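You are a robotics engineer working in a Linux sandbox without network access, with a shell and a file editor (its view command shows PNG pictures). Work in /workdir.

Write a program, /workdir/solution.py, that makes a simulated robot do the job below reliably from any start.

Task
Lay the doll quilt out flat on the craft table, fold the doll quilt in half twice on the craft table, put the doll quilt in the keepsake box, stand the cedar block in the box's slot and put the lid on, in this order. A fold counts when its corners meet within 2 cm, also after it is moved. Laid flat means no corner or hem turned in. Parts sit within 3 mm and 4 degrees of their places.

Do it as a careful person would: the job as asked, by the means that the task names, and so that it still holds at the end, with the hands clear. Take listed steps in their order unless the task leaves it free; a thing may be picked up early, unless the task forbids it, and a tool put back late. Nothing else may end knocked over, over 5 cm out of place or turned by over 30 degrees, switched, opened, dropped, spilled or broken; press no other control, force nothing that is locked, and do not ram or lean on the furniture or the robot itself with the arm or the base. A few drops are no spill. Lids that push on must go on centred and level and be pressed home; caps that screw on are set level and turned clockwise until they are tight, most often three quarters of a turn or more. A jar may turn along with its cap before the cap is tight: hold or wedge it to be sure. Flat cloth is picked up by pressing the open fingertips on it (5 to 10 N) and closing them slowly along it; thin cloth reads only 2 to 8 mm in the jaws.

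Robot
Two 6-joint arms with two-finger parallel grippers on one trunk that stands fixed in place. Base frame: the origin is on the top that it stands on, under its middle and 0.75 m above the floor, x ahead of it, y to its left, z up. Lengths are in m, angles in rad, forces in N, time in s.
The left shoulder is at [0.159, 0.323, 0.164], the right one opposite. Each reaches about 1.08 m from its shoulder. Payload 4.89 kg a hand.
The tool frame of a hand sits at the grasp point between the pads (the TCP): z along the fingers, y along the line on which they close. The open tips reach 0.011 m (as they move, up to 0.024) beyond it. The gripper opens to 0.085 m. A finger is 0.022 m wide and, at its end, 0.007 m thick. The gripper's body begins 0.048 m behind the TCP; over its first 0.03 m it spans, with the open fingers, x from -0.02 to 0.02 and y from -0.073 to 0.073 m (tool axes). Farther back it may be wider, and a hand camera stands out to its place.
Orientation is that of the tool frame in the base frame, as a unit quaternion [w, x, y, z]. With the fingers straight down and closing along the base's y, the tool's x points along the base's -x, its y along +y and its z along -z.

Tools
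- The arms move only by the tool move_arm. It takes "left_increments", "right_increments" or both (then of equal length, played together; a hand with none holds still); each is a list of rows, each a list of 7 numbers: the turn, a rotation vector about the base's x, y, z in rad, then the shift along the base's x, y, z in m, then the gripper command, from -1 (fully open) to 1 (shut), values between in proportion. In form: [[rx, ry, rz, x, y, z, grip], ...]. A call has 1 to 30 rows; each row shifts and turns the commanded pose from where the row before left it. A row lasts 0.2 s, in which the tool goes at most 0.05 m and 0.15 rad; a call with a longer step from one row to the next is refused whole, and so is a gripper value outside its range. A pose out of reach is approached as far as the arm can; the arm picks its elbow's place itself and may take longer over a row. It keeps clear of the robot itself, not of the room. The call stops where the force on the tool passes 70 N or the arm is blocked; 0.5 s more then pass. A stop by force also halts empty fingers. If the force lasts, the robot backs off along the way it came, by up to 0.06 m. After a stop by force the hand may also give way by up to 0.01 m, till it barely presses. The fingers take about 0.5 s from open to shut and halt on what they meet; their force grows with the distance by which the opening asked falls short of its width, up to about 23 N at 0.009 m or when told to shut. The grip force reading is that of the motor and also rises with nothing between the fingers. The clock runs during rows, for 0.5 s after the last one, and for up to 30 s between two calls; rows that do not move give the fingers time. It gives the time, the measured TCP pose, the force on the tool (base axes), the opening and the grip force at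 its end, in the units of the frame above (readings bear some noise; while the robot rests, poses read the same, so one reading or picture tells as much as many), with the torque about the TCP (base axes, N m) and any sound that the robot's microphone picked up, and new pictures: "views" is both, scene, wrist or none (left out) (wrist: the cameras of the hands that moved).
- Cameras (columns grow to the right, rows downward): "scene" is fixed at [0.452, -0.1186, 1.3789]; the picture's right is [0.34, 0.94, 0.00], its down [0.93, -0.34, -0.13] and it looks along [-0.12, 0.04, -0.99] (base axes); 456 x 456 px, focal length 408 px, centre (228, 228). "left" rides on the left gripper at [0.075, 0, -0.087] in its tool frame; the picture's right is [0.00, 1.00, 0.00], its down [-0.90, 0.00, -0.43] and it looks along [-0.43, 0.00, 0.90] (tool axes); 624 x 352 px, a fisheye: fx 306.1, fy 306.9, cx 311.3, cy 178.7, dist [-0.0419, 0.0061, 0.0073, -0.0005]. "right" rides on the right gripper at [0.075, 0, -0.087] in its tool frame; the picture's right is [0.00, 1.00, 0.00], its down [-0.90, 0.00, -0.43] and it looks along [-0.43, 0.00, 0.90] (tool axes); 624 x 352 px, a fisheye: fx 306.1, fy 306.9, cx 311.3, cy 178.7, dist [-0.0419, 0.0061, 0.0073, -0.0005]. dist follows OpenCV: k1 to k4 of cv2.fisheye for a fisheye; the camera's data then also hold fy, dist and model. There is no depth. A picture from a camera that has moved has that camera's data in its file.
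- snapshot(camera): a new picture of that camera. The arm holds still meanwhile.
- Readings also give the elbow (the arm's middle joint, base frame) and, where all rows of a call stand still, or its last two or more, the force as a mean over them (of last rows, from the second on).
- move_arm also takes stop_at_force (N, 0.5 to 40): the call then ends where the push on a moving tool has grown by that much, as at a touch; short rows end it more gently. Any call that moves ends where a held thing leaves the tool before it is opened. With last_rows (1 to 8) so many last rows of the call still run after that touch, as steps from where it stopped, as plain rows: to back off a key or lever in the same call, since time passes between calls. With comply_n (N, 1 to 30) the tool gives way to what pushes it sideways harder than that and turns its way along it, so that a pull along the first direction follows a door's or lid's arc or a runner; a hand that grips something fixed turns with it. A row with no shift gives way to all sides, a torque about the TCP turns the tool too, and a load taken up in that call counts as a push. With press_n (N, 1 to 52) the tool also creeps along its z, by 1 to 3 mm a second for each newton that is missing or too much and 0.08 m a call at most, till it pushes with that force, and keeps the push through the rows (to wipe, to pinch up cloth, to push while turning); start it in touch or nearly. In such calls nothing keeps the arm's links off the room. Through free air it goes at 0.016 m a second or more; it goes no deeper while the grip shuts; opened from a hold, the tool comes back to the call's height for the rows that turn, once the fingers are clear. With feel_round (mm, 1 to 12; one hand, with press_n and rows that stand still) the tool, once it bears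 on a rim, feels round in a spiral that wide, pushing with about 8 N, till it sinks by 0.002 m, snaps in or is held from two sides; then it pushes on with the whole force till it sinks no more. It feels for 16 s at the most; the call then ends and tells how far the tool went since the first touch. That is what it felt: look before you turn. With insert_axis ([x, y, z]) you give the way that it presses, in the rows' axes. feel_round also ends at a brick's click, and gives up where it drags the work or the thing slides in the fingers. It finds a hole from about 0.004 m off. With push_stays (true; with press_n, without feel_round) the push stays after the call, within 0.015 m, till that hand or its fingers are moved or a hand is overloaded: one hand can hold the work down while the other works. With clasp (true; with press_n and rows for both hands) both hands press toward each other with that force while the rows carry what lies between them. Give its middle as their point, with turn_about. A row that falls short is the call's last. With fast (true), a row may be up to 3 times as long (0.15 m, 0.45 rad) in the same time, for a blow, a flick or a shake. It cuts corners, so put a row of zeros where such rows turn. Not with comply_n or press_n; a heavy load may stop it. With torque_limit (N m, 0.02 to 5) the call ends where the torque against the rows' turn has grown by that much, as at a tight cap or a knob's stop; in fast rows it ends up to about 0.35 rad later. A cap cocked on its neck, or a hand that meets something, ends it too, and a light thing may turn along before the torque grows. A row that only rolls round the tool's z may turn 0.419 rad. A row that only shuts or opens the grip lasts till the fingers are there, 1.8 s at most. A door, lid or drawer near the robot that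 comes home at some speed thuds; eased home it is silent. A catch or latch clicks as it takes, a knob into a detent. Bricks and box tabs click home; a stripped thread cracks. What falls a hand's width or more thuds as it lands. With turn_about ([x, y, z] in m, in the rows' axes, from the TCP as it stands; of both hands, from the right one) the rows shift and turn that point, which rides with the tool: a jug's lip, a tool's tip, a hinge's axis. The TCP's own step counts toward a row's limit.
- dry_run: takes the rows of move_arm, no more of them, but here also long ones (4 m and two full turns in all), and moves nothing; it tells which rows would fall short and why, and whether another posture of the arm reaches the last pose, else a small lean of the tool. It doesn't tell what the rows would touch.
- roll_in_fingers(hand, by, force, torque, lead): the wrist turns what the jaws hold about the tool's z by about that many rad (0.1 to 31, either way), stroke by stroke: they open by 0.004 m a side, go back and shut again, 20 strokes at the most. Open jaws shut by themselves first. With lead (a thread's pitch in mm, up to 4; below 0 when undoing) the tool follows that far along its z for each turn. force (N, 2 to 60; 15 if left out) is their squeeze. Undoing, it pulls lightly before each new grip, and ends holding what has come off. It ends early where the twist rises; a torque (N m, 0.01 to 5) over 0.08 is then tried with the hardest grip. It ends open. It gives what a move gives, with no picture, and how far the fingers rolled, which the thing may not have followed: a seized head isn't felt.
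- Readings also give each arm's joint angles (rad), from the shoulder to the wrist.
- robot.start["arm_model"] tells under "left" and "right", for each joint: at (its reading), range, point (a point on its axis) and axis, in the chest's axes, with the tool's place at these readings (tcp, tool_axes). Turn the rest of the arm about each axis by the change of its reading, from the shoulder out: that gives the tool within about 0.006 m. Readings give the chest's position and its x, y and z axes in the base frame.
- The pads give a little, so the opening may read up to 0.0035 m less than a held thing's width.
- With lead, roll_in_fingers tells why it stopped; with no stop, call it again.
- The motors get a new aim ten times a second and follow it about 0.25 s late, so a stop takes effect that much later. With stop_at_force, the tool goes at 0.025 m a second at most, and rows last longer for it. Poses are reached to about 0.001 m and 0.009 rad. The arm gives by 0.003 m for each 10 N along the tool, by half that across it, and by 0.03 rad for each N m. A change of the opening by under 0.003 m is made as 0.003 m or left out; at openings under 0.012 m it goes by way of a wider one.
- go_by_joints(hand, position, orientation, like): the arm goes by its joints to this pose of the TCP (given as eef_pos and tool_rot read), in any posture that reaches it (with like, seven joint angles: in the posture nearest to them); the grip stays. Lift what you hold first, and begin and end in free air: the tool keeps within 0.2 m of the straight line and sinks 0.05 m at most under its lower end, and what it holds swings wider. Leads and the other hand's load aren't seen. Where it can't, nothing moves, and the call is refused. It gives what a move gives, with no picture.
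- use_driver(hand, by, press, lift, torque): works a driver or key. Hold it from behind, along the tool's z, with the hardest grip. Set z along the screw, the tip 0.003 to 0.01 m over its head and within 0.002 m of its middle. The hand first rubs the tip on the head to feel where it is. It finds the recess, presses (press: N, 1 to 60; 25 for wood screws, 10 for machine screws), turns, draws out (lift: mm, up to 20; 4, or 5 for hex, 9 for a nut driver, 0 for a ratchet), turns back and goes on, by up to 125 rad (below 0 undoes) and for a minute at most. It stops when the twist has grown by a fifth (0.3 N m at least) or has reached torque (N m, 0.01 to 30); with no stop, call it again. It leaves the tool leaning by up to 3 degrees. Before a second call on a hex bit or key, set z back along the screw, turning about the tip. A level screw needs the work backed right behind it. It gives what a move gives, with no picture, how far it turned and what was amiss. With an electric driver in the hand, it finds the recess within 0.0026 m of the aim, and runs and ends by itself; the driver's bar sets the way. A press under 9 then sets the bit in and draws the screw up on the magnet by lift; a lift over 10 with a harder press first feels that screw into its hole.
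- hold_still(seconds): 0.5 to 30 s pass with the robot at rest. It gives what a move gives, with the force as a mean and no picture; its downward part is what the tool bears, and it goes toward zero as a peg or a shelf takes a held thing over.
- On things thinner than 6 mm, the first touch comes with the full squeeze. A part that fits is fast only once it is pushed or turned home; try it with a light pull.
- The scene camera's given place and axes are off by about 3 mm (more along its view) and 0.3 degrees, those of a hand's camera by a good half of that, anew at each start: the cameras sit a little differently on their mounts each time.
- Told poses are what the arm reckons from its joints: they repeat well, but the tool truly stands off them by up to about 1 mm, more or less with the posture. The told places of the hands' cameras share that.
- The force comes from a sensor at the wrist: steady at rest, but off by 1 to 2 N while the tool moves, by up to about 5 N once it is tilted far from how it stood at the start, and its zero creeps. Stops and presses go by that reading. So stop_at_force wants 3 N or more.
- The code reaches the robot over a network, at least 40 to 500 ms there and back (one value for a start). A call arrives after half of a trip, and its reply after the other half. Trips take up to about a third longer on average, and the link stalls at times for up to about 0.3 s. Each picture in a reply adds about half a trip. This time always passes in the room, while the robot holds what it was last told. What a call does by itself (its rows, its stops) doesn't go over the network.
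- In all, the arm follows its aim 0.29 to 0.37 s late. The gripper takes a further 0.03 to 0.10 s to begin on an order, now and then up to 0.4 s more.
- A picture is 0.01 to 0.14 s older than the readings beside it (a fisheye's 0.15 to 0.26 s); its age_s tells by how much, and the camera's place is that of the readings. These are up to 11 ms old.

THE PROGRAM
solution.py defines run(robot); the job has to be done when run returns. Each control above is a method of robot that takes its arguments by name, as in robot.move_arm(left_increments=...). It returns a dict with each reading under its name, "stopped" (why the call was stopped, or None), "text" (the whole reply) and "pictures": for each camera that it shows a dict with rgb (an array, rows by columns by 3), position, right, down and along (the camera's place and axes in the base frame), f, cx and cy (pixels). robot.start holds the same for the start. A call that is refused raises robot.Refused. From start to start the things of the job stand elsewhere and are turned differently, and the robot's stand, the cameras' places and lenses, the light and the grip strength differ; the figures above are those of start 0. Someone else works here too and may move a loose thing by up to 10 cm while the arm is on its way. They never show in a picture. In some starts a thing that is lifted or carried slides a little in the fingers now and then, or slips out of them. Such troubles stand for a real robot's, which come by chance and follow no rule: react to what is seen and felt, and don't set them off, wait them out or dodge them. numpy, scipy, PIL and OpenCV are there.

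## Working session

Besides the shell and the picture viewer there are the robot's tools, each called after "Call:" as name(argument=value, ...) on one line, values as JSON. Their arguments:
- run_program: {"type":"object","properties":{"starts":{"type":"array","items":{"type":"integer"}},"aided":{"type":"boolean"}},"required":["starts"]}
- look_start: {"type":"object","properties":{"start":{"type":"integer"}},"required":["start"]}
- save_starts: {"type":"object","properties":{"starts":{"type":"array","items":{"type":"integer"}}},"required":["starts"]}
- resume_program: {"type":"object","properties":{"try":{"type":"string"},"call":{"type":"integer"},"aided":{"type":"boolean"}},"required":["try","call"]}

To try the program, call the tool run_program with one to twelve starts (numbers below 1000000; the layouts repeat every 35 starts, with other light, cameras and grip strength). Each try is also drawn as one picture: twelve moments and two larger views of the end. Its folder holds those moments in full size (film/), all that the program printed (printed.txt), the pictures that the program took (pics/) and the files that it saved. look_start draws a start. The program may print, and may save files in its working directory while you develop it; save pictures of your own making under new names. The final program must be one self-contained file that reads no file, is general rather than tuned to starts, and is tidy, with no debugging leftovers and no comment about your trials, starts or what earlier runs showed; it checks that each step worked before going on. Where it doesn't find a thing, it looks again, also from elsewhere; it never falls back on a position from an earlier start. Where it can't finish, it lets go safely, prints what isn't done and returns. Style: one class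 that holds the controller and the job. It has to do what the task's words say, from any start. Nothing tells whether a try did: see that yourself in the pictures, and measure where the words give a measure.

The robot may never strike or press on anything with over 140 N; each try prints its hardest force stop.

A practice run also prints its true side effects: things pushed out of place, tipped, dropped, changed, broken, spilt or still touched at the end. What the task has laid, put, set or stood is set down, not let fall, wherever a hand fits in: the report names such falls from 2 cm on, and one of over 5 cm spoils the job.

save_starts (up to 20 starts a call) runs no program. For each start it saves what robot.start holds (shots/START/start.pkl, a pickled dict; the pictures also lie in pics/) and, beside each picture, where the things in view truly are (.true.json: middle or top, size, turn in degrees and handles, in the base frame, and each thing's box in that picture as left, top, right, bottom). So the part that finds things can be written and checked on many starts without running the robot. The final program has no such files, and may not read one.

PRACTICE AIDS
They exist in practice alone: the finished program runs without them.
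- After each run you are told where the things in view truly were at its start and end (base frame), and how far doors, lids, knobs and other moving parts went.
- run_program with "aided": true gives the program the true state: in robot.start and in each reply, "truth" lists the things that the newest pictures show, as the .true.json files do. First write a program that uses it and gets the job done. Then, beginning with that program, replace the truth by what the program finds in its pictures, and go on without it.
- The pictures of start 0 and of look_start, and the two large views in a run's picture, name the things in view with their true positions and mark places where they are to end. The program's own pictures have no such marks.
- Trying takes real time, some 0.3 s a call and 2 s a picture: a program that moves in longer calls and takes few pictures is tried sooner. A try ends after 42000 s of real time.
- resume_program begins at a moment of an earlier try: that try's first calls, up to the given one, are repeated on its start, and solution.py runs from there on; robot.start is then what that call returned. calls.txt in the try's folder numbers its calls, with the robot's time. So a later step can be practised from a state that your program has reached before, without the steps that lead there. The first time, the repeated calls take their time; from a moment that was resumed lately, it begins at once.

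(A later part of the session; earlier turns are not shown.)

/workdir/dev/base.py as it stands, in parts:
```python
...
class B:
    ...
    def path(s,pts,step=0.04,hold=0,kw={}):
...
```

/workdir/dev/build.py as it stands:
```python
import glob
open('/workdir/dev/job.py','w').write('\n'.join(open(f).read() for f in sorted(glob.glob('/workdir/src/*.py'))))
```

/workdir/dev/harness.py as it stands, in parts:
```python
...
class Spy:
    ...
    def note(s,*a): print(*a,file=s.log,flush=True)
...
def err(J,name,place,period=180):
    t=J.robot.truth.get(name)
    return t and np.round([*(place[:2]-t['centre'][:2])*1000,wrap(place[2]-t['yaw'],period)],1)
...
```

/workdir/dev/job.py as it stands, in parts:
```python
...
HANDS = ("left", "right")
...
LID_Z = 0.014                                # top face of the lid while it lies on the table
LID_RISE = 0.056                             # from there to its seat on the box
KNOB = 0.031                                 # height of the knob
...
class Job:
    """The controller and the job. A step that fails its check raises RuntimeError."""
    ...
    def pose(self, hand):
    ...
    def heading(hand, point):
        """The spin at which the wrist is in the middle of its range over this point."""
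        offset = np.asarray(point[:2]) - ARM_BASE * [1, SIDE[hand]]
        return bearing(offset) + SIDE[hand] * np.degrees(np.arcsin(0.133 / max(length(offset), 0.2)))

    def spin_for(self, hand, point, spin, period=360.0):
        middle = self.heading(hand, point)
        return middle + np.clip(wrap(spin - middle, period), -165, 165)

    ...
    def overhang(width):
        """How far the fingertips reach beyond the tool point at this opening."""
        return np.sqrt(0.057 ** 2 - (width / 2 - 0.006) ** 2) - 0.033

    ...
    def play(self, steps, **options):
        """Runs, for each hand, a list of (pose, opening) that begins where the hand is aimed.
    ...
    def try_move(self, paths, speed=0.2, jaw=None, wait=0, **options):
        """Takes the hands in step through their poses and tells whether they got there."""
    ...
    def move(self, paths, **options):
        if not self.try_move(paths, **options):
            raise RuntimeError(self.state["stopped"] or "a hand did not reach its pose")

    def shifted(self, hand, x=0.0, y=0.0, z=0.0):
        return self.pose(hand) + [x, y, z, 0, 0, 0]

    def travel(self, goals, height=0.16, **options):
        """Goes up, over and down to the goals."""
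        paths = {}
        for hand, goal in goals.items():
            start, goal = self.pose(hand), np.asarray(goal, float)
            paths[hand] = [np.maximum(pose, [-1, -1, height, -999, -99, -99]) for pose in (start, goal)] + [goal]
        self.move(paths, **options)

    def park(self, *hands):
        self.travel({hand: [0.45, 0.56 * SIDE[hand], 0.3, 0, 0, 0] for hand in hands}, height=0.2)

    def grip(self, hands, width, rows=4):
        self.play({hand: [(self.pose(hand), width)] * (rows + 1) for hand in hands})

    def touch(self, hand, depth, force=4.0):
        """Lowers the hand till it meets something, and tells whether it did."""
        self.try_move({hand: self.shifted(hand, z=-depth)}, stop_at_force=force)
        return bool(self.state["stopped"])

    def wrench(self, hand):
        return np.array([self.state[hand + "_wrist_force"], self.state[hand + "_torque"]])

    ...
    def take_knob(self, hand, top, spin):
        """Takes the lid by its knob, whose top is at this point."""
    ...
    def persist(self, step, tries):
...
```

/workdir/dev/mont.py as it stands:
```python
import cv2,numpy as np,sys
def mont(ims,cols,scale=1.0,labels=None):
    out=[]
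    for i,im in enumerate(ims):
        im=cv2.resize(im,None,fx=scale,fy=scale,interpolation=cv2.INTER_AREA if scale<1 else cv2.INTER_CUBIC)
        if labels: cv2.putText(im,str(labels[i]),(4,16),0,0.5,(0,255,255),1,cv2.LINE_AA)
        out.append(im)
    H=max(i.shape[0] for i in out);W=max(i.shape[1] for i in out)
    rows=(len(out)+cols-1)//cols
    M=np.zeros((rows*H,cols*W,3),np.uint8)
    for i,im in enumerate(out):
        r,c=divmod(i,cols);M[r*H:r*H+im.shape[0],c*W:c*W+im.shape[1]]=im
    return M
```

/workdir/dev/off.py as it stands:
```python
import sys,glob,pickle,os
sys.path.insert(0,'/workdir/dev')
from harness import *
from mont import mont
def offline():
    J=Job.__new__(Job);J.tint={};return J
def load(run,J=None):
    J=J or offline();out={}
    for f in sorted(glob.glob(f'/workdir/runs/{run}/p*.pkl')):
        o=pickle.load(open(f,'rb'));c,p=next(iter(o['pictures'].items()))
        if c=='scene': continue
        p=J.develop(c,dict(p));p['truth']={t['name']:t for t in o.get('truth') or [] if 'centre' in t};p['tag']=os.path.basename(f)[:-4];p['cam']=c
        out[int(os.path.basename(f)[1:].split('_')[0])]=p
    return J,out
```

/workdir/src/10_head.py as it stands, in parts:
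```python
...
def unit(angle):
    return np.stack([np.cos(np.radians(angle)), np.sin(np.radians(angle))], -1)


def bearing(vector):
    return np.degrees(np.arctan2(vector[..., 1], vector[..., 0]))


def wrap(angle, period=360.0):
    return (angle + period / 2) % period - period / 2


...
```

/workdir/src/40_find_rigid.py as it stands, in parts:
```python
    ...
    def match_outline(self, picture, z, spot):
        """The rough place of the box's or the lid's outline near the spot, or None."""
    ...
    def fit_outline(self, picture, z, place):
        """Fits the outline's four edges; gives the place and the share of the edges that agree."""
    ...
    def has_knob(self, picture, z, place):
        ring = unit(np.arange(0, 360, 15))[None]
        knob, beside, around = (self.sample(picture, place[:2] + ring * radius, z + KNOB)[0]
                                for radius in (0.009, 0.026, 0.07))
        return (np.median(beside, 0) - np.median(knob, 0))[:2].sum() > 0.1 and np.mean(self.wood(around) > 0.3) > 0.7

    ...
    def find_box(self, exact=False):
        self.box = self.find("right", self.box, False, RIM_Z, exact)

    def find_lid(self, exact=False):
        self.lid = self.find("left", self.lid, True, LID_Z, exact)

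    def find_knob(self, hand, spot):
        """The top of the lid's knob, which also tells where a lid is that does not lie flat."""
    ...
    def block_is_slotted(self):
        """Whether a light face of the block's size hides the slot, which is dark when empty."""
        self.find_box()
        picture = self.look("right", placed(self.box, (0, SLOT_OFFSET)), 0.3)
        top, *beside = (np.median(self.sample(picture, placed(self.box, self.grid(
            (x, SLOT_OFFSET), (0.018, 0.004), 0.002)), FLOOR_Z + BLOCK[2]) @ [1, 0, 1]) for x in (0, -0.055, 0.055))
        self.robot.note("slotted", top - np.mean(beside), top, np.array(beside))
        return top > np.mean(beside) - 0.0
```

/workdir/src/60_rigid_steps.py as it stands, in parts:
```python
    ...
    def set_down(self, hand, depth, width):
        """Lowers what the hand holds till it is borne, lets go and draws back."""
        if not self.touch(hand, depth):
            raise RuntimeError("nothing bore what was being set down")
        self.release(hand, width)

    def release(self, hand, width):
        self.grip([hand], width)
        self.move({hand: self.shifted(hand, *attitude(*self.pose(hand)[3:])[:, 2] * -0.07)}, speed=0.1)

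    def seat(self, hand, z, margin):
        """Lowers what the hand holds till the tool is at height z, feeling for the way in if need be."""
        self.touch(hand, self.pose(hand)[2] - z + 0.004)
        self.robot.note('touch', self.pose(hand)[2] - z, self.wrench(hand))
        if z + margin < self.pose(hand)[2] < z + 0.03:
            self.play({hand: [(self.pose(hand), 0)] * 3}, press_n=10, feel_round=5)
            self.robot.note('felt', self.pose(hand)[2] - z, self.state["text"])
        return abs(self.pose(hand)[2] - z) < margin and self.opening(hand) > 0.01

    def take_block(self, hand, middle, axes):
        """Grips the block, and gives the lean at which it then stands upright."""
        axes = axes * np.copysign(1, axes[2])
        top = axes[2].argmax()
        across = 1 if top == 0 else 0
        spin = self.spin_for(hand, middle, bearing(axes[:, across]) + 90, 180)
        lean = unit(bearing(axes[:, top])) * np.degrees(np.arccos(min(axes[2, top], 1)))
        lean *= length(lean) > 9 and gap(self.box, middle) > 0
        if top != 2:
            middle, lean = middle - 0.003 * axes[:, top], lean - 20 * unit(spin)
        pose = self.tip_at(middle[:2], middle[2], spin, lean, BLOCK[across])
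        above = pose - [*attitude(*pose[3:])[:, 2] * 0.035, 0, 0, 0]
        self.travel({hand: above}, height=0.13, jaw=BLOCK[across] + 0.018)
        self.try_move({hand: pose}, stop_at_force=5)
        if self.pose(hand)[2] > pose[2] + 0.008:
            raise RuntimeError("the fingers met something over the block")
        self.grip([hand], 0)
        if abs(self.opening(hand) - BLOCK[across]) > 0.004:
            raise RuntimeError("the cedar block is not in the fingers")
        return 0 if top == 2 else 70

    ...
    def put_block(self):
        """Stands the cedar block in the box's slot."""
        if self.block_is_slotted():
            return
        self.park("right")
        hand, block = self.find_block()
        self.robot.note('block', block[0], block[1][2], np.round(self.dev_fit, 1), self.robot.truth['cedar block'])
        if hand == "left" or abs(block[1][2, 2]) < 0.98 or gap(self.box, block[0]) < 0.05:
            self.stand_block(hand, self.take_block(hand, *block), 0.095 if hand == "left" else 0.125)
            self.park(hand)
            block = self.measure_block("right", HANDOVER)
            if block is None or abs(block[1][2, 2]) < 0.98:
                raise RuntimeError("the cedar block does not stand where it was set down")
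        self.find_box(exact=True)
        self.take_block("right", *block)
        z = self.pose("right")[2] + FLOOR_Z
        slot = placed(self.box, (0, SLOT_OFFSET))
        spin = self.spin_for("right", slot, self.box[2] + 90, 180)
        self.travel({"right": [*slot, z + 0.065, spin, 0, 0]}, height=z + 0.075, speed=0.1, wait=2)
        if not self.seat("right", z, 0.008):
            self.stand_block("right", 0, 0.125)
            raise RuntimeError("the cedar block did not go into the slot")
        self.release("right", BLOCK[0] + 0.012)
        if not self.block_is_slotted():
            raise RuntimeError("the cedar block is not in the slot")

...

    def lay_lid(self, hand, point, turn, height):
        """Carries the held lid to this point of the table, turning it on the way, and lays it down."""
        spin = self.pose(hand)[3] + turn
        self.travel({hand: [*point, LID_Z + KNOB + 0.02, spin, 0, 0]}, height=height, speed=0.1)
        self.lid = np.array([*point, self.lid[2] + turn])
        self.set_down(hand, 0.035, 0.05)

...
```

Call:
run_program(starts=[10,28,33,25,6,4], aided=true)

```text
start 10: the program ran to its end; ended at 688 s after 262 calls; force stops 0; side effects: none; picture: runs/068_start10/film.png
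truly, at the start (base frame, m): doll quilt middle [0.353, 0.1, 0.023], its own corners [[0.377, 0.071, 0.001], [0.442, 0.181, 0.033], [0.361, 0.223, 0.001], [0.324, 0.015, 0.003]], 26% lying open; craft table top [0.29, 0.1, 0.0], turned 90.0 degrees; keepsake box top [0.469, -0.134, 0.006], turned 168.0 degrees; keepsake box middle [0.465, -0.153, 0.032], turned 168.0 degrees; cedar block middle [0.619, 0.358, 0.028], turned -51.0 degrees; keepsake box lid middle [0.372, 0.475, 0.022], turned -163.0 degrees; cedar block board middle [0.625, 0.421, 0.004], turned 95.0 degrees
truly, at the end (base frame, m): doll quilt middle [0.221, -0.087, 0.018], its own corners [[0.27, -0.082, 0.001], [0.265, 0.023, 0.001], [0.242, 0.011, 0.014], [0.153, -0.065, 0.001]], 19% lying open; craft table top [0.29, 0.1, 0.0], turned 90.0 degrees; keepsake box top [0.465, -0.143, 0.006], turned 171.0 degrees; keepsake box middle [0.462, -0.162, 0.032], turned 171.0 degrees; cedar block middle [0.445, -0.283, 0.028], turned 171.0 degrees; keepsake box lid middle [0.403, 0.236, 0.022], turned 177.0 degrees; cedar block board middle [0.625, 0.421, 0.004], turned 95.0 degrees
block done 269.1
Trying again: stopped in row 25 (left hand): the held thing left the tool; the commanded pose is now the measured one
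Trying again: the lid's knob is not in the fingers
Trying again: the lid's knob is not in the fingers
EXC RuntimeError('too many tries') ['run:30', 'run:10', 'persist:608']

start 28: the program ran to its end; ended at 439 s after 180 calls; force stops 0; side effects: none; picture: runs/068_start28/film.png
truly, at the start (base frame, m): doll quilt middle [0.355, 0.069, 0.024], its own corners [[0.38, 0.041, 0.001], [0.452, 0.135, 0.012], [0.328, 0.18, 0.001], [0.336, -0.036, 0.002]], 21% lying open; craft table top [0.29, 0.1, 0.0], turned 90.0 degrees; keepsake box top [0.483, -0.188, 0.006], turned 92.0 degrees; keepsake box middle [0.464, -0.189, 0.032], turned 92.0 degrees; cedar block middle [0.547, 0.337, 0.009], turned -62.0 degrees; keepsake box lid middle [0.352, 0.474, 0.022], turned 102.0 degrees
truly, at the end (base frame, m): doll quilt middle [0.233, -0.054, 0.021], its own corners [[0.306, -0.046, 0.001], [0.258, 0.068, 0.001], [0.157, 0.05, 0.001], [0.266, -0.101, 0.001]], 20% lying open; craft table top [0.29, 0.1, 0.0], turned 90.0 degrees; keepsake box middle [0.455, -0.184, 0.032], turned 96.0 degrees; keepsake box lid middle [0.456, -0.183, 0.079], turned 96.0 degrees; cedar block board middle [0.614, 0.392, 0.004], turned 84.0 degrees
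block done 261.7
lid done 434.0

start 33: the program ran to its end; ended at 477 s after 156 calls; force stops 0; side effects: none; picture: runs/068_start33/film.png
truly, at the start (base frame, m): doll quilt middle [0.399, 0.094, 0.021], its own corners [[0.416, 0.063, 0.001], [0.49, 0.186, 0.006], [0.415, 0.185, 0.018], [0.318, -0.018, 0.002]], 30% lying open; craft table top [0.34, 0.05, 0.0], turned 90.0 degrees; keepsake box top [0.569, -0.223, 0.006], turned 82.0 degrees; keepsake box middle [0.55, -0.22, 0.032], turned 82.0 degrees; cedar block middle [0.718, 0.287, 0.009], turned 26.0 degrees; keepsake box lid middle [0.41, 0.416, 0.022], turned -39.0 degrees; cedar block board middle [0.676, 0.361, 0.004], turned 79.0 degrees
truly, at the end (base frame, m): doll quilt middle [0.233, -0.085, 0.02], its own corners [[0.356, -0.063, 0.001], [0.302, 0.02, 0.001], [0.244, 0.019, 0.001], [0.216, -0.038, 0.001]], 24% lying open; craft table top [0.34, 0.05, 0.0], turned 90.0 degrees; keepsake box top [0.574, -0.202, 0.006], turned 84.0 degrees; keepsake box middle [0.555, -0.2, 0.032], turned 84.0 degrees; cedar block middle [0.718, 0.287, 0.009], turned 26.0 degrees; keepsake box lid middle [0.411, 0.423, 0.022], turned -38.0 degrees; cedar block board middle [0.676, 0.361, 0.004], turned 79.0 degrees
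block done 100.3
Trying again: the lid did not go onto the box
Trying again: the lid did not go onto the box
Trying again: the lid did not go onto the box
EXC RuntimeError('too many tries') ['run:30', 'run:10', 'persist:608']

start 25: the program ran to its end; ended at 445 s after 179 calls; force stops 0; side effects: none; picture: runs/068_start25/film.png
truly, at the start (base frame, m): doll quilt middle [0.417, 0.044, 0.02], its own corners [[0.438, 0.013, 0.001], [0.511, 0.097, 0.007], [0.396, 0.168, 0.001], [0.307, -0.068, 0.002]], 28% lying open; craft table top [0.34, 0.05, 0.0], turned 90.0 degrees; keepsake box top [0.467, -0.24, 0.006], turned -86.0 degrees; keepsake box middle [0.486, -0.239, 0.032], turned -86.0 degrees; cedar block middle [0.605, 0.406, 0.009], turned 96.0 degrees; keepsake box lid middle [0.407, 0.426, 0.022], turned -162.0 degrees
truly, at the end (base frame, m): doll quilt middle [0.227, -0.082, 0.02], its own corners [[0.359, -0.101, 0.002], [0.258, 0.022, 0.023], [0.259, 0.014, 0.001], [0.24, -0.149, 0.001]], 20% lying open; craft table top [0.34, 0.05, 0.0], turned 90.0 degrees; keepsake box top [0.461, -0.245, 0.006], turned -84.0 degrees; keepsake box middle [0.48, -0.243, 0.032], turned -84.0 degrees; cedar block middle [0.605, 0.406, 0.009], turned 96.0 degrees; keepsake box lid middle [0.402, 0.428, 0.022], turned -175.0 degrees; cedar block board middle [0.679, 0.351, 0.004], turned 98.0 degrees
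block done 92.0
Trying again: the lid did not go onto the box
Trying again: the lid did not go onto the box
Trying again: the lid did not go onto the box
EXC RuntimeError('too many tries') ['run:30', 'run:10', 'persist:608']

start 6: the program ran to its end; ended at 433 s after 149 calls; force stops 0; side effects: none; picture: runs/068_start6/film.png
truly, at the start (base frame, m): doll quilt middle [0.513, 0.026, 0.021], its own corners [[0.524, -0.013, 0.001], [0.612, 0.051, 0.006], [0.565, 0.143, 0.001], [0.413, -0.085, 0.013]], 30% lying open; craft table top [0.34, 0.05, 0.0], turned 90.0 degrees; keepsake box top [0.505, -0.27, 0.006], turned -7.0 degrees; keepsake box middle [0.507, -0.251, 0.032], turned -7.0 degrees; cedar block middle [0.693, 0.288, 0.027], turned 126.0 degrees; keepsake box lid middle [0.428, 0.441, 0.022], turned 105.0 degrees
truly, at the end (base frame, m): doll quilt middle [0.229, -0.087, 0.022], its own corners [[0.278, -0.067, 0.001], [0.263, 0.012, 0.018], [0.256, 0.025, 0.001], [0.237, -0.119, 0.001]], 20% lying open; craft table top [0.34, 0.05, 0.0], turned 90.0 degrees; keepsake box middle [0.502, -0.262, 0.032], turned -6.0 degrees; cedar block middle [0.693, 0.288, 0.027], turned 126.0 degrees; keepsake box lid middle [0.501, -0.262, 0.079], turned 174.0 degrees; cedar block board middle [0.668, 0.349, 0.004], turned 94.0 degrees
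block done 85.0
Trying again: the lid did not go onto the box
Trying again: the lid did not go onto the box
lid done 426.6

start 4: the program ran to its end; ended at 338 s after 142 calls; force stops 0; side effects: none; picture: runs/068_start4/film.png
truly, at the start (base frame, m): doll quilt middle [0.426, 0.172, 0.023], its own corners [[0.439, 0.142, 0.001], [0.525, 0.251, 0.028], [0.43, 0.241, 0.001], [0.341, 0.105, 0.001]], 24% lying open; craft table top [0.29, 0.1, 0.0], turned 90.0 degrees; keepsake box top [0.484, -0.209, 0.006], turned 27.0 degrees; keepsake box middle [0.476, -0.192, 0.032], turned 27.0 degrees; cedar block middle [0.637, 0.455, 0.022], turned 170.0 degrees; keepsake box lid middle [0.362, 0.485, 0.022], turned 108.0 degrees
truly, at the end (base frame, m): doll quilt middle [0.205, -0.089, 0.018], its own corners [[0.242, -0.07, 0.001], [0.24, 0.03, 0.006], [0.215, 0.02, 0.003], [0.127, -0.08, 0.001]], 25% lying open; craft table top [0.29, 0.1, 0.0], turned 90.0 degrees; keepsake box middle [0.473, -0.191, 0.032], turned 25.0 degrees; keepsake box lid middle [0.474, -0.191, 0.079], turned 25.0 degrees; cedar block board middle [0.61, 0.368, 0.004], turned 83.0 degrees
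block done 219.7
lid done 332.9
```

```bash
cd /workdir && for s in 10 28 33 25 6 4; do echo == $s; grep -E "^touch|felt|slotted|knob|!|went since" runs/068_start$s/log.txt | cut -c1-140| sed 's/the left tool went since the first touch//; s/clock.*//' | tr '\n' ';'; echo; done; tail -25 runs/068_start10/calls.txt | cut -c1-220 | head -12; python - <<'E'
import sys;sys.path.insert(0,'/workdir/dev')
from off import *
ims=[];lab=[]
for s in (10,28,33,25,6,4):
    J,P=load(f'068_start{s}')
    for k,p in P.items():
        if abs(p['position'][2]-0.3)<0.004 and p['cam']=='right' and abs(p['along'][2])>0.96: ims.append(p['rgb'][40:200,230:390,::-1].copy());lab.append(f'{s} {k}')
    T=[(k,p['truth']['keepsake box lid']) for k,p in P.items() if 'keepsake box lid' in p['truth']]
    if s==10: print([(k,t['centre']) for k,t in T[-14:]])
cv2.imwrite('viz/a.png',mont(ims,9,1,lab))
E
```

```text
== 10
slotted -0.13639385998249054 -0.3627988398075104 [-0.336 -0.117];touch 0.016900000000000005 [[-0.1   0.   -0.4 ];felt -0.0020999999999999977 ;the right tool went since the first touch: [0.001, 0.0013, -0.018];slotted 0.39205144718289375 0.21874547004699707 [-0.281 -0.066];touch 0.010600000000000012 [[-0.2  -0.2  -1.4 ];felt 0.006600000000000009 ;: [-0.0048, -0.0034, -0.004];
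== 28
slotted -0.11793303489685059 -0.3417029641568661 [-0.341 -0.107];touch 0.0169 [[ 0.1  -0.3  -0.6 ];felt -0.005600000000000001 ;the right tool went since the first touch: [0.0039, 0.0019, -0.0052];slotted 0.281886700540781 0.12055628374218941 [-0.282 -0.041];touch 0.0049000000000000155 [[ 0.   -0.1  -1.8 ];felt -0.0024999999999999883 ;: [0.0024, 0.0057, -0.0072];knob 0.10121666911692645;
== 33
slotted 0.02567355427891016 -0.07780516054481268 [ 0.036 -0.243];touch 0.007099999999999995 [[-0.1  -0.2  -3.1 ];felt -0.004299999999999998 ;: [0.0009, 0.0047, -0.0086];touch 0.007100000000000009 [[-0.2   0.3  -2.6 ];felt -0.003899999999999987 ;: [-0.0019, 0.0055, -0.008];touch 0.006499999999999992 [[-0.2  -0.1  -2.4 ];felt -0.003700000000000009 ;: [0.0031, 0.0051, -0.0046];
== 25
slotted 0.030515292659401894 0.026508420705795288 [ 0.141 -0.149];touch 0.009999999999999995 [[-0.2   0.2  -2.4 ];felt 0.005400000000000002 ;: [-0.0016, -0.0055, -0.0049];touch 0.008099999999999996 [[ 0.    0.1  -2.6 ];felt 0.003600000000000006 ;: [-0.0025, -0.0049, -0.0043];touch 0.011699999999999988 [[ 0.2   0.4  -2.9 ];felt 0.007199999999999998 ;: [-0.0049, -0.0016, -0.0047];
== 6
slotted 0.0323134521022439 -0.09742700308561325 [ 0.035 -0.294];touch 0.006699999999999998 [[-0.2  -0.5  -3.1 ];felt -0.004400000000000001 ;: [-0.002, -0.0063, -0.0079];touch 0.006900000000000003 [[ 0.2  -0.2  -3.  ];felt -0.0033999999999999864 ;: [0.0036, -0.0062, -0.0078];touch 0.0007999999999999952 [[-0.3  -0.9  -2.6 ];knob 0.10091666911692646;
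== 4
slotted -0.04693772830069065 -0.24402095563709736 [-0.056 -0.338];touch 0.018000000000000002 [[ 0.4   0.3   0.6 ];felt -0.0005000000000000004 ;the right tool went since the first touch: [0.0003, -0.0012, -0.0183];slotted 0.343068506103009 0.16456053406000137 [-0.035 -0.322];touch 0.004900000000000002 [[-0.6   0.5  -2.1 ];felt -0.002899999999999986 ;: [-0.0013, 0.0041, -0.0074];knob 0.10091666911692646;
238 632.4 s hold_still
239 632.9 s snapshot
240 639.1 s move_arm
241 640.6 s hold_still
242 641.0 s snapshot
243 643.0 s move_arm
244 644.4 s hold_still
245 644.9 s snapshot
246 650.6 s move_arm
247 655.2 s move_arm
248 656.6 s hold_still
249 657.0 s snapshot
[(48, [0.403, 0.236, 0.022]), (49, [0.403, 0.236, 0.022]), (50, [0.403, 0.236, 0.022]), (51, [0.403, 0.236, 0.022]), (52, [0.403, 0.236, 0.022]), (53, [0.403, 0.236, 0.022]), (54, [0.403, 0.236, 0.022]), (55, [0.403, 0.236, 0.022]), (56, [0.403, 0.236, 0.022]), (57, [0.403, 0.236, 0.022]), (58, [0.403, 0.236, 0.022]), (59, [0.403, 0.236, 0.022]), (60, [0.403, 0.236, 0.022]), (61, [0.403, 0.236, 0.022])]
```

View /workdir/viz/a.png

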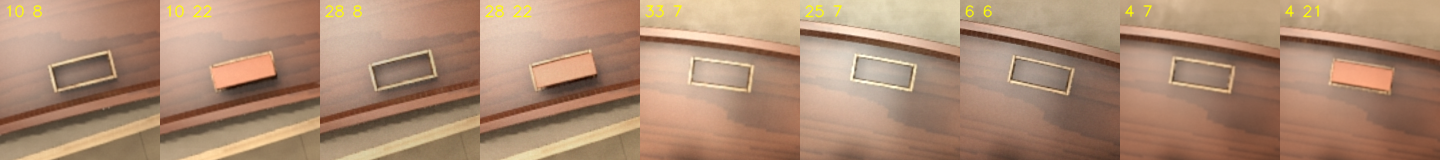

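```bash
cd /workdir && python - <<'E'
import sys;sys.path.insert(0,'/workdir/dev')
from off import *
J,P=load('068_start10');ims=[];lab=[]
for k in range(31,52):
    p=P[k];t=p['truth'].get('keepsake box lid');g=J.match_outline(p,LID_Z,p['position'][:2])
    if g is not None: f,s=J.fit_outline(p,LID_Z,g);print(k,p['cam'],p['position'],f,s,J.dev_grow,J.has_knob(p,LID_Z,f),t and (t['centre'],t['yaw']))
    if k<37: ims.append(p['rgb'][...,::-1].copy());lab.append(str(k))
    if k>36: break
print(J.tint)
cv2.imwrite('viz/a.png',mont(ims,3,0.7,lab))
E
grep -v "^ \[\|^left\|^right\|^chest" runs/068_start10/log.txt | tail -8 | cut -c1-200
```

```text
31 right [ 0.46  -0.164  0.423] [ 0.466 -0.12  81.531] 0.7375 -0.0015689770307612593 False ([0.372, 0.475, 0.022], -163.0)
32 left [ 0.461 -0.163  0.414] [ 0.47  -0.121 81.4  ] 0.7375 -0.0014058685045037099 False ([0.403, 0.236, 0.022], 177.0)
33 left [ 0.469 -0.121  0.415] [ 0.465 -0.125 81.365] 0.725 -0.0018052495001458053 False ([0.403, 0.236, 0.022], 177.0)
34 left [ 0.465 -0.124  0.415] [ 0.466 -0.124 81.409] 0.725 -0.0014987435746161017 False ([0.403, 0.236, 0.022], 177.0)
35 left [ 0.521 -0.281  0.415] [ 0.449 -0.189 81.471] 0.65 -0.0013501091502010631 False ([0.403, 0.236, 0.022], 177.0)
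36 left [ 0.449 -0.187  0.415] [ 0.46  -0.163 81.402] 0.6 -0.001765371363283681 False ([0.403, 0.236, 0.022], 177.0)
37 left [ 0.46  -0.163  0.414] [ 0.464 -0.137 81.44 ] 0.675 -0.001697959672676472 False ([0.403, 0.236, 0.022], 177.0)
{'right': array([ 0.128, -0.188,  5.209], dtype=float32), 'left': array([ 0.129, -0.205,  5.136], dtype=float32)}
felt -0.0020999999999999977 clock: 255.6
the right tool went since the first touch: [0.001, 0.0013, -0.018]
stopped in row 2 (right hand): it sank and bears again, or is held from two sides; the commanded pose is now the measured one
slotted 0.39205144718289375 0.21874547004699707 [-0.281 -0.066]
touch 0.010600000000000012 [[-0.2  -0.2  -1.4 ]
felt 0.006600000000000009 clock: 426.3
the left tool went since the first touch: [-0.0048, -0.0034, -0.004]
   stopped 31  stopped in row 25 (left hand): the held thing left the tool; the commanded pose is now the measured one
```

View /workdir/viz/a.png

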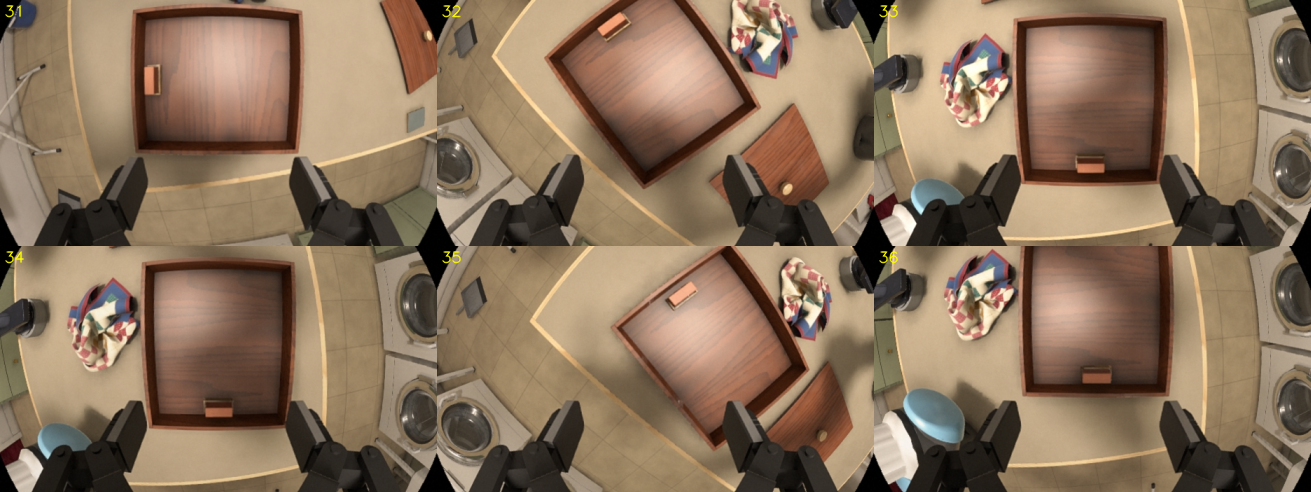

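```bash
cd /workdir && cat > solution.py <<'E'
import sys;sys.path.insert(0,'/workdir/dev')
from harness import *
@guarded
def run(robot):
    R=Spy(robot);J=Job(R)
    def tr(tag):
        R.snapshot(camera='scene');l,b=R.truth['keepsake box lid'],R.truth['keepsake box'];p=J.pose('left')
        print(tag,'lid-tcp',(l['centre']-p[:3])*1000,'lid-box',(np.array(l['centre'])-b['centre'])*1000,round(wrap(l['yaw']-b['yaw'],180),1),'yaw-spin',round(wrap(l['yaw']-p[3],180),1),l['tilt'],p[3:])
    J.park(*HANDS);J.find_lid(True);J.park('left');J.find_box(True);J.park('right')
    print(err(J,'keepsake box lid',J.lid),err(J,'keepsake box',J.box),R.truth['keepsake box lid']['size'],R.truth['keepsake box']['size'])
    turn=wrap(J.box[2]-J.lid[2],180);spin=J.heading("left",(J.lid+J.box)/2)-turn/2
    J.take_knob("left",[*J.lid[:2],LID_Z+KNOB],spin);z=J.pose("left")[2]+LID_RISE;tr('grip')
    J.move({'left':J.shifted('left',z=0.08)},speed=0.1,wait=2);tr('lift')
    J.travel({"left":[*J.box[:2],z+0.02,spin+turn,0,0]},height=z+0.025,speed=0.1,wait=2);tr('over')
    J.touch('left',0.025);print(J.pose('left')[2]-z);tr('touch')
E
```

```text
(no output)
```

Call:
run_program(starts=[25,33,6,14], aided=true)

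```text
start 25: the program ran to its end; ended at 67 s after 33 calls; force stops 0; side effects: keepsake lid is still touched; picture: runs/069_start25/film.png
truly, at the start (base frame, m): doll quilt middle [0.417, 0.044, 0.02], its own corners [[0.438, 0.013, 0.001], [0.511, 0.097, 0.007], [0.396, 0.168, 0.001], [0.307, -0.068, 0.002]], 28% lying open; craft table top [0.34, 0.05, 0.0], turned 90.0 degrees; keepsake box top [0.467, -0.24, 0.006], turned -86.0 degrees; keepsake box middle [0.486, -0.239, 0.032], turned -86.0 degrees; cedar block middle [0.605, 0.406, 0.009], turned 96.0 degrees; keepsake box lid middle [0.407, 0.426, 0.022], turned -162.0 degrees
truly, at the end (base frame, m): doll quilt middle [0.417, 0.044, 0.02], its own corners [[0.438, 0.013, 0.001], [0.511, 0.097, 0.007], [0.396, 0.168, 0.001], [0.307, -0.068, 0.002]], 28% lying open; craft table top [0.34, 0.05, 0.0], turned 90.0 degrees; keepsake box top [0.467, -0.24, 0.006], turned -86.0 degrees; keepsake box middle [0.486, -0.239, 0.032], turned -86.0 degrees; cedar block middle [0.605, 0.406, 0.009], turned 96.0 degrees; keepsake box lid middle [0.484, -0.239, 0.086], turned -87.0 degrees
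[-0.  -1.4  0.1] [-0.  -1.1  0.4] [0.266, 0.306, 0.044] [0.266, 0.306, 0.064]
grip lid-tcp [ -0.4   0.8 -19.4] lid-box [-80. 664. -10.] -76.0 yaw-spin 81.2 0 [-63.185  -0.278  -0.233]
lift lid-tcp [  0.    1.5 -19.5] lid-box [-79. 665.  70.] -76.0 yaw-spin 81.3 0 [-63.343  -0.376  -0.172]
over lid-tcp [ -1.2  -0.5 -19.7] lid-box [-2.  0. 65.] -1.0 yaw-spin 80.0 1 [12.971 -0.026  0.228]
0.0076999999999999985
touch lid-tcp [ -1.1  -0.4 -19.1] lid-box [-2.  0. 54.] -1.0 yaw-spin 80.0 0 [12.971 -0.026  0.228]

start 33: the program ran to its end; ended at 86 s after 36 calls; force stops 0; side effects: keepsake lid is still touched; picture: runs/069_start33/film.png
truly, at the start (base frame, m): doll quilt middle [0.399, 0.094, 0.021], its own corners [[0.416, 0.063, 0.001], [0.49, 0.186, 0.006], [0.415, 0.185, 0.018], [0.318, -0.018, 0.002]], 30% lying open; craft table top [0.34, 0.05, 0.0], turned 90.0 degrees; keepsake box top [0.569, -0.223, 0.006], turned 82.0 degrees; keepsake box middle [0.55, -0.22, 0.032], turned 82.0 degrees; cedar block middle [0.718, 0.287, 0.009], turned 26.0 degrees; keepsake box lid middle [0.41, 0.416, 0.022], turned -39.0 degrees; cedar block board middle [0.676, 0.361, 0.004], turned 79.0 degrees
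truly, at the end (base frame, m): doll quilt middle [0.399, 0.094, 0.021], its own corners [[0.416, 0.063, 0.001], [0.49, 0.186, 0.006], [0.415, 0.185, 0.018], [0.318, -0.018, 0.002]], 30% lying open; craft table top [0.34, 0.05, 0.0], turned 90.0 degrees; keepsake box top [0.569, -0.223, 0.006], turned 82.0 degrees; keepsake box middle [0.55, -0.22, 0.032], turned 82.0 degrees; cedar block middle [0.718, 0.287, 0.009], turned 26.0 degrees; keepsake box lid middle [0.55, -0.219, 0.083], turned -97.0 degrees
[ 0.7  0.3 -0.5] [-0.1  0.   0.5] [0.266, 0.306, 0.044] [0.266, 0.306, 0.064]
grip lid-tcp [ -0.3   0.9 -18.4] lid-box [-140.  637.  -10.] 59.0 yaw-spin -45.3 0 [6.309 0.108 0.121]
lift lid-tcp [ -0.1   0.4 -18.4] lid-box [-140.  637.   70.] 59.0 yaw-spin -45.3 0 [6.309 0.108 0.121]
over lid-tcp [  0.7   0.2 -18. ] lid-box [ 0.  0. 66.] 1.0 yaw-spin -45.6 0 [-51.439   0.05    0.103]
0.004400000000000001
touch lid-tcp [  0.6   1.3 -17.8] lid-box [ 0.  1. 51.] 1.0 yaw-spin -45.4 2 [-51.592  -0.253  -0.26 ]

start 6: the program ran to its end; ended at 76 s after 33 calls; force stops 0; side effects: keepsake lid is still touched; picture: runs/069_start6/film.png
truly, at the start (base frame, m): doll quilt middle [0.513, 0.026, 0.021], its own corners [[0.524, -0.013, 0.001], [0.612, 0.051, 0.006], [0.565, 0.143, 0.001], [0.413, -0.085, 0.013]], 30% lying open; craft table top [0.34, 0.05, 0.0], turned 90.0 degrees; keepsake box top [0.505, -0.27, 0.006], turned -7.0 degrees; keepsake box middle [0.507, -0.251, 0.032], turned -7.0 degrees; cedar block middle [0.693, 0.288, 0.027], turned 126.0 degrees; keepsake box lid middle [0.428, 0.441, 0.022], turned 105.0 degrees
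truly, at the end (base frame, m): doll quilt middle [0.513, 0.026, 0.021], its own corners [[0.524, -0.013, 0.001], [0.612, 0.051, 0.006], [0.565, 0.143, 0.001], [0.413, -0.085, 0.013]], 30% lying open; craft table top [0.34, 0.05, 0.0], turned 90.0 degrees; keepsake box middle [0.507, -0.251, 0.032], turned -7.0 degrees; cedar block middle [0.693, 0.288, 0.027], turned 126.0 degrees; keepsake box lid middle [0.509, -0.251, 0.083], turned 173.0 degrees
[0.2 1.1 0.1] [-0.   0.6 -0. ] [0.266, 0.306, 0.044] [0.266, 0.306, 0.064]
grip lid-tcp [  0.8  -0.9 -19.4] lid-box [-79. 692. -10.] -68.0 yaw-spin -17.2 0 [-57.797   0.145  -0.211]
lift lid-tcp [  0.6  -0.8 -19.7] lid-box [-79. 692.  69.] -68.0 yaw-spin -17.3 0 [-57.742   0.145  -0.211]
over lid-tcp [  1.    0.2 -19.4] lid-box [ 2.  0. 66.] 0.0 yaw-spin -17.1 0 [10.098 -0.238  0.094]
0.004500000000000004
touch lid-tcp [  1.1   0.4 -18.9] lid-box [ 2.  0. 51.] 0.0 yaw-spin -16.9 2 [ 9.87  -0.486  0.303]

start 14: the program ran to its end; ended at 66 s after 36 calls; force stops 0; side effects: keepsake lid is still touched; picture: runs/069_start14/film.png
truly, at the start (base frame, m): doll quilt middle [0.41, 0.129, 0.024], its own corners [[0.433, 0.095, 0.001], [0.501, 0.218, 0.008], [0.331, 0.155, 0.037], [0.399, 0.037, 0.006]], 23% lying open; craft table top [0.29, 0.1, 0.0], turned 90.0 degrees; keepsake box top [0.468, -0.247, 0.006], turned -109.0 degrees; keepsake box middle [0.486, -0.253, 0.032], turned -109.0 degrees; cedar block middle [0.635, 0.409, 0.03], turned 121.0 degrees; keepsake box lid middle [0.374, 0.469, 0.022], turned 97.0 degrees; cedar block board middle [0.619, 0.436, 0.004], turned 84.0 degrees
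truly, at the end (base frame, m): doll quilt middle [0.41, 0.129, 0.024], its own corners [[0.433, 0.095, 0.001], [0.501, 0.218, 0.008], [0.331, 0.155, 0.037], [0.399, 0.037, 0.006]], 23% lying open; craft table top [0.29, 0.1, 0.0], turned 90.0 degrees; keepsake box middle [0.486, -0.253, 0.032], turned -109.0 degrees; cedar block middle [0.635, 0.409, 0.03], turned 121.0 degrees; keepsake box lid middle [0.485, -0.253, 0.086], turned 70.0 degrees
[ 0.2 -0.4  0.7] [-0.8 -0.5  0.1] [0.266, 0.306, 0.044] [0.266, 0.306, 0.064]
grip lid-tcp [ -0.6  -0.5 -18.8] lid-box [-112.  721.  -10.] 26.0 yaw-spin -72.3 0 [-10.669   0.114  -0.011]
lift lid-tcp [ -0.3  -0.6 -18.7] lid-box [-112.  721.   70.] 26.0 yaw-spin -72.2 0 [-10.783   0.114  -0.011]
over lid-tcp [ -0.5   0.  -18.6] lid-box [-1.  0. 66.] -1.0 yaw-spin -72.4 0 [-37.558   0.145   0.072]
0.008099999999999996
touch lid-tcp [ -0.3   0.  -18.9] lid-box [-1.  0. 54.] -1.0 yaw-spin -72.4 0 [-37.558   0.145   0.072]
```

```bash
cd /workdir && python - <<'E'
s=open('src/60_rigid_steps.py').read()
a=s.index('    def seat(');b=s.index('    def take_block')
s=s[:a]+s[b:]
s=s.replace('''        if not self.seat("right", z, 0.008):
''','''        self.touch("right", 0.07)
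        self.robot.note('touch', self.pose("right")[2] - z)
        if 0.008 < self.pose("right")[2] - z < 0.03:
            self.play({"right": [(self.pose("right"), 0)] * 3}, press_n=8, feel_round=5)
            self.robot.note('felt', self.pose("right")[2] - z)
        if self.pose("right")[2] - z > 0.008 or not self.state["stopped"]:
''')
a=s.index('    def lay_lid')
s=s[:a]+'''    def carry_lid(self, hand, goal, height):
        try:
            self.travel({hand: goal}, height=height, speed=0.1, wait=2)
        finally:
            self.lid = self.pose(hand)[:2]

    def lay_lid(self, hand, point, turn, height):
        """Carries the held lid to this point of the table, turning it on the way, and lays it down."""
        self.carry_lid(hand, [*point[:2], LID_Z + KNOB + 0.02, self.pose(hand)[3] + turn, 0, 0], height)
        self.set_down(hand, 0.035, 0.05)
        self.park(hand)

    def free_lid(self):
        """Lays a lid that has come to rest against the box, or askew on it, flat on the table."""
        hand = "left" if self.lid[1] > 0.1 else "right"
        top = self.find_knob(hand, self.lid)
        self.take_knob(hand, top, self.spin_for(hand, top, bearing(self.box[:2] - top[:2]) + 90, 180))
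        self.lay_lid(hand, (0.36, max(0.28, self.box[1] + 0.42)), 0, 0.17)

    def seat_lid(self, z, spin):
        """Dips one corner of the held lid into the box, pushes it against both walls and levels it.

        Tells whether the tool came down to height z.
        """
        first, second = (np.array([*unit(spin + turn), 0, 0, 0, 0]) for turn in (45, 135))
        over = np.array([*self.box[:2], z + 0.022, spin, *2 * unit(spin + 90)])
        self.carry_lid("left", over - 0.003 * (first + second), z + 0.03)
        self.touch("left", 0.02)
        pose = self.pose("left")
        self.robot.note('touch', pose[2] - z)
        self.try_move({"left": [pose + 0.009 * first, pose + 0.009 * (first + second)]}, speed=0.008, wait=2)
        self.robot.note('pushed', self.wrench("left")[0])
        pose = self.pose("left") - 0.002 * (first + second)
        self.try_move({"left": [*pose[:2], z - 0.001, spin, 0, 0]}, speed=0.008, wait=2)
        self.robot.note('level', self.pose("left")[2] - z, self.wrench("left")[0])
        self.try_move({"left": self.shifted("left", z=0.002)}, wait=2)
        return self.pose("left")[2] < z + 0.003

    def put_lid(self):
        """Sets the lid on the box."""
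        try:
            self.find_lid(exact=True)
        except RuntimeError:
            self.park("left")
            self.free_lid()
            self.find_lid(exact=True)
        self.park("left")
        self.find_box(exact=True)
        self.park("right")
        rest, turn = self.lid, wrap(self.box[2] - self.lid[2], 180)
        middle = self.heading("left", (self.lid + self.box) / 2) - turn / 2
        spin = middle + wrap(self.lid[2] + 45 - middle, 90)
        self.take_knob("left", [*self.lid[:2], LID_Z + KNOB], spin)
        z = self.pose("left")[2] + LID_RISE
        if not self.seat_lid(z, spin + turn):
            self.lay_lid("left", rest, -turn, z + 0.025)
            raise RuntimeError("the lid did not go onto the box")
        self.release("left", 0.05)
        self.grip(["left"], 0)
        self.touch("left", 0.06, force=8)
        height = self.pose("left")[2] - self.overhang(0)
        self.robot.note("knob", height)
        self.move({"left": self.shifted("left", z=0.03)})
        if abs(height - (LID_Z + LID_RISE + KNOB)) > 0.002:
            raise RuntimeError("the lid is not home on the box")
'''
open('src/60_rigid_steps.py','w').write(s)
s=open('src/40_find_rigid.py').read()
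s=s.replace('np.mean(beside) - 0.0','np.mean(beside) + 0.13')
open('src/40_find_rigid.py','w').write(s)
E
python dev/build.py; cat > solution.py <<'E'
import sys;sys.path.insert(0,'/workdir/dev')
from harness import *
@guarded
def run(robot):
    R=Spy(robot);J=Job(R)
    J.park(*HANDS);J.persist(J.put_lid,3)
    print(open('log.txt').read().replace('\n',';')[:500])
E
```

```text
(no output)
```

Call:
run_program(starts=[25,33,10,14,28,17], aided=true)

```text
start 25: the program ran to its end; ended at 275 s after 119 calls; force stops 0; side effects: none; picture: runs/070_start25/film.png
truly, at the start (base frame, m): doll quilt middle [0.417, 0.044, 0.02], its own corners [[0.438, 0.013, 0.001], [0.511, 0.097, 0.007], [0.396, 0.168, 0.001], [0.307, -0.068, 0.002]], 28% lying open; craft table top [0.34, 0.05, 0.0], turned 90.0 degrees; keepsake box top [0.467, -0.24, 0.006], turned -86.0 degrees; keepsake box middle [0.486, -0.239, 0.032], turned -86.0 degrees; cedar block middle [0.605, 0.406, 0.009], turned 96.0 degrees; keepsake box lid middle [0.407, 0.426, 0.022], turned -162.0 degrees
truly, at the end (base frame, m): doll quilt middle [0.417, 0.044, 0.02], its own corners [[0.438, 0.013, 0.001], [0.511, 0.097, 0.007], [0.396, 0.168, 0.001], [0.307, -0.068, 0.002]], 28% lying open; craft table top [0.34, 0.05, 0.0], turned 90.0 degrees; keepsake box top [0.449, -0.236, 0.006], turned -86.0 degrees; keepsake box middle [0.468, -0.234, 0.032], turned -86.0 degrees; cedar block middle [0.605, 0.406, 0.009], turned 96.0 degrees; keepsake box lid middle [0.404, 0.424, 0.022], turned -162.0 degrees; cedar block board middle [0.679, 0.351, 0.004], turned 98.0 degrees
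Trying again: the lid did not go onto the box
Trying again: the lid did not go onto the box
Trying again: the lid did not go onto the box
EXC RuntimeError('too many tries') ['run:30', 'run:6', 'persist:622']

start 33: the program ran to its end; ended at 101 s after 39 calls; force stops 0; side effects: none; picture: runs/070_start33/film.png
truly, at the start (base frame, m): doll quilt middle [0.399, 0.094, 0.021], its own corners [[0.416, 0.063, 0.001], [0.49, 0.186, 0.006], [0.415, 0.185, 0.018], [0.318, -0.018, 0.002]], 30% lying open; craft table top [0.34, 0.05, 0.0], turned 90.0 degrees; keepsake box top [0.569, -0.223, 0.006], turned 82.0 degrees; keepsake box middle [0.55, -0.22, 0.032], turned 82.0 degrees; cedar block middle [0.718, 0.287, 0.009], turned 26.0 degrees; keepsake box lid middle [0.41, 0.416, 0.022], turned -39.0 degrees; cedar block board middle [0.676, 0.361, 0.004], turned 79.0 degrees
truly, at the end (base frame, m): doll quilt middle [0.399, 0.094, 0.021], its own corners [[0.416, 0.063, 0.001], [0.49, 0.186, 0.006], [0.415, 0.185, 0.018], [0.318, -0.018, 0.002]], 30% lying open; craft table top [0.34, 0.05, 0.0], turned 90.0 degrees; keepsake box top [0.574, -0.219, 0.006], turned 83.0 degrees; keepsake box middle [0.555, -0.217, 0.032], turned 83.0 degrees; cedar block middle [0.718, 0.287, 0.009], turned 26.0 degrees; keepsake box lid middle [0.555, -0.216, 0.079], turned -97.0 degrees
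touch 0.0076999999999999985;pushed [-1.1 -2.  -3.1];level 0.0007000000000000062 [1.1 1.  2.3];knob 0.10071666911692645;

start 10: the program ran to its end; ended at 113 s after 42 calls; force stops 0; side effects: none; picture: runs/070_start10/film.png
truly, at the start (base frame, m): doll quilt middle [0.353, 0.1, 0.023], its own corners [[0.377, 0.071, 0.001], [0.442, 0.181, 0.033], [0.361, 0.223, 0.001], [0.324, 0.015, 0.003]], 26% lying open; craft table top [0.29, 0.1, 0.0], turned 90.0 degrees; keepsake box top [0.469, -0.134, 0.006], turned 168.0 degrees; keepsake box middle [0.465, -0.153, 0.032], turned 168.0 degrees; cedar block middle [0.619, 0.358, 0.028], turned -51.0 degrees; keepsake box lid middle [0.372, 0.475, 0.022], turned -163.0 degrees; cedar block board middle [0.625, 0.421, 0.004], turned 95.0 degrees
truly, at the end (base frame, m): doll quilt middle [0.353, 0.1, 0.023], its own corners [[0.377, 0.071, 0.001], [0.442, 0.181, 0.033], [0.361, 0.223, 0.001], [0.324, 0.015, 0.003]], 26% lying open; craft table top [0.29, 0.1, 0.0], turned 90.0 degrees; keepsake box top [0.474, -0.131, 0.006], turned 168.0 degrees; keepsake box middle [0.47, -0.149, 0.032], turned 168.0 degrees; cedar block middle [0.619, 0.358, 0.028], turned -51.0 degrees; keepsake box lid middle [0.471, -0.15, 0.079], turned 168.0 degrees
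touch 0.007800000000000001;pushed [-0.8 -2.5 -2.3];level 0.0009000000000000119 [-0.7 -0.2  2.7];knob 0.10091666911692646;

start 14: the program ran to its end; ended at 80 s after 39 calls; force stops 0; side effects: none; picture: runs/070_start14/film.png
truly, at the start (base frame, m): doll quilt middle [0.41, 0.129, 0.024], its own corners [[0.433, 0.095, 0.001], [0.501, 0.218, 0.008], [0.331, 0.155, 0.037], [0.399, 0.037, 0.006]], 23% lying open; craft table top [0.29, 0.1, 0.0], turned 90.0 degrees; keepsake box top [0.468, -0.247, 0.006], turned -109.0 degrees; keepsake box middle [0.486, -0.253, 0.032], turned -109.0 degrees; cedar block middle [0.635, 0.409, 0.03], turned 121.0 degrees; keepsake box lid middle [0.374, 0.469, 0.022], turned 97.0 degrees; cedar block board middle [0.619, 0.436, 0.004], turned 84.0 degrees
truly, at the end (base frame, m): doll quilt middle [0.41, 0.129, 0.024], its own corners [[0.433, 0.095, 0.001], [0.501, 0.218, 0.008], [0.331, 0.155, 0.037], [0.399, 0.037, 0.006]], 23% lying open; craft table top [0.29, 0.1, 0.0], turned 90.0 degrees; keepsake box middle [0.491, -0.248, 0.032], turned -109.0 degrees; cedar block middle [0.635, 0.409, 0.03], turned 121.0 degrees; keepsake box lid middle [0.49, -0.249, 0.079], turned 71.0 degrees
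touch 0.008000000000000007;pushed [-0.7 -1.2 -2.9];level 0.0010000000000000148 [ 1.1 -0.5  3.6];knob 0.10111666911692643;

start 28: the program ran to its end; ended at 179 s after 78 calls; force stops 0; side effects: none; picture: runs/070_start28/film.png
truly, at the start (base frame, m): doll quilt middle [0.355, 0.069, 0.024], its own corners [[0.38, 0.041, 0.001], [0.452, 0.135, 0.012], [0.328, 0.18, 0.001], [0.336, -0.036, 0.002]], 21% lying open; craft table top [0.29, 0.1, 0.0], turned 90.0 degrees; keepsake box top [0.483, -0.188, 0.006], turned 92.0 degrees; keepsake box middle [0.464, -0.189, 0.032], turned 92.0 degrees; cedar block middle [0.547, 0.337, 0.009], turned -62.0 degrees; keepsake box lid middle [0.352, 0.474, 0.022], turned 102.0 degrees
truly, at the end (base frame, m): doll quilt middle [0.355, 0.069, 0.024], its own corners [[0.38, 0.041, 0.001], [0.452, 0.135, 0.012], [0.328, 0.18, 0.001], [0.336, -0.036, 0.002]], 21% lying open; craft table top [0.29, 0.1, 0.0], turned 90.0 degrees; keepsake box middle [0.473, -0.183, 0.032], turned 92.0 degrees; cedar block middle [0.547, 0.337, 0.009], turned -62.0 degrees; keepsake box lid middle [0.472, -0.183, 0.079], turned 92.0 degrees
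Trying again: the lid did not go onto the box
touch 0.0102;pushed [ 0.6 -2.2 -2.5];level 0.0030999999999999917 [1.  1.8 8. ];touch 0.008000000000000007;pushed [-0.8 -1.4 -3.3];level 0.0011000000000000038 [-0.4  0.8  2.1];knob 0.10131666911692644;

start 17: the program ran to its end; ended at 85 s after 36 calls; force stops 0; side effects: none; picture: runs/070_start17/film.png
truly, at the start (base frame, m): doll quilt middle [0.532, 0.055, 0.024], its own corners [[0.547, 0.022, 0.001], [0.646, 0.106, 0.013], [0.524, 0.131, 0.001], [0.455, -0.023, 0.003]], 23% lying open; craft table top [0.34, 0.05, 0.0], turned 90.0 degrees; keepsake box top [0.546, -0.224, 0.006], turned 79.0 degrees; keepsake box middle [0.528, -0.221, 0.032], turned 79.0 degrees; cedar block middle [0.676, 0.375, 0.03], turned -19.0 degrees; keepsake box lid middle [0.377, 0.409, 0.022], turned 126.0 degrees; cedar block board middle [0.662, 0.349, 0.004], turned 64.0 degrees
truly, at the end (base frame, m): doll quilt middle [0.532, 0.055, 0.024], its own corners [[0.547, 0.022, 0.001], [0.646, 0.106, 0.013], [0.524, 0.131, 0.001], [0.455, -0.023, 0.003]], 23% lying open; craft table top [0.34, 0.05, 0.0], turned 90.0 degrees; keepsake box middle [0.534, -0.217, 0.032], turned 79.0 degrees; cedar block middle [0.676, 0.375, 0.03], turned -19.0 degrees; keepsake box lid middle [0.534, -0.218, 0.079], turned 79.0 degrees
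touch 0.007800000000000001;pushed [-1.3 -2.  -2.4];level 0.000899999999999998 [ 0.4 -0.7  3.1];knob 0.10121666911692645;
```

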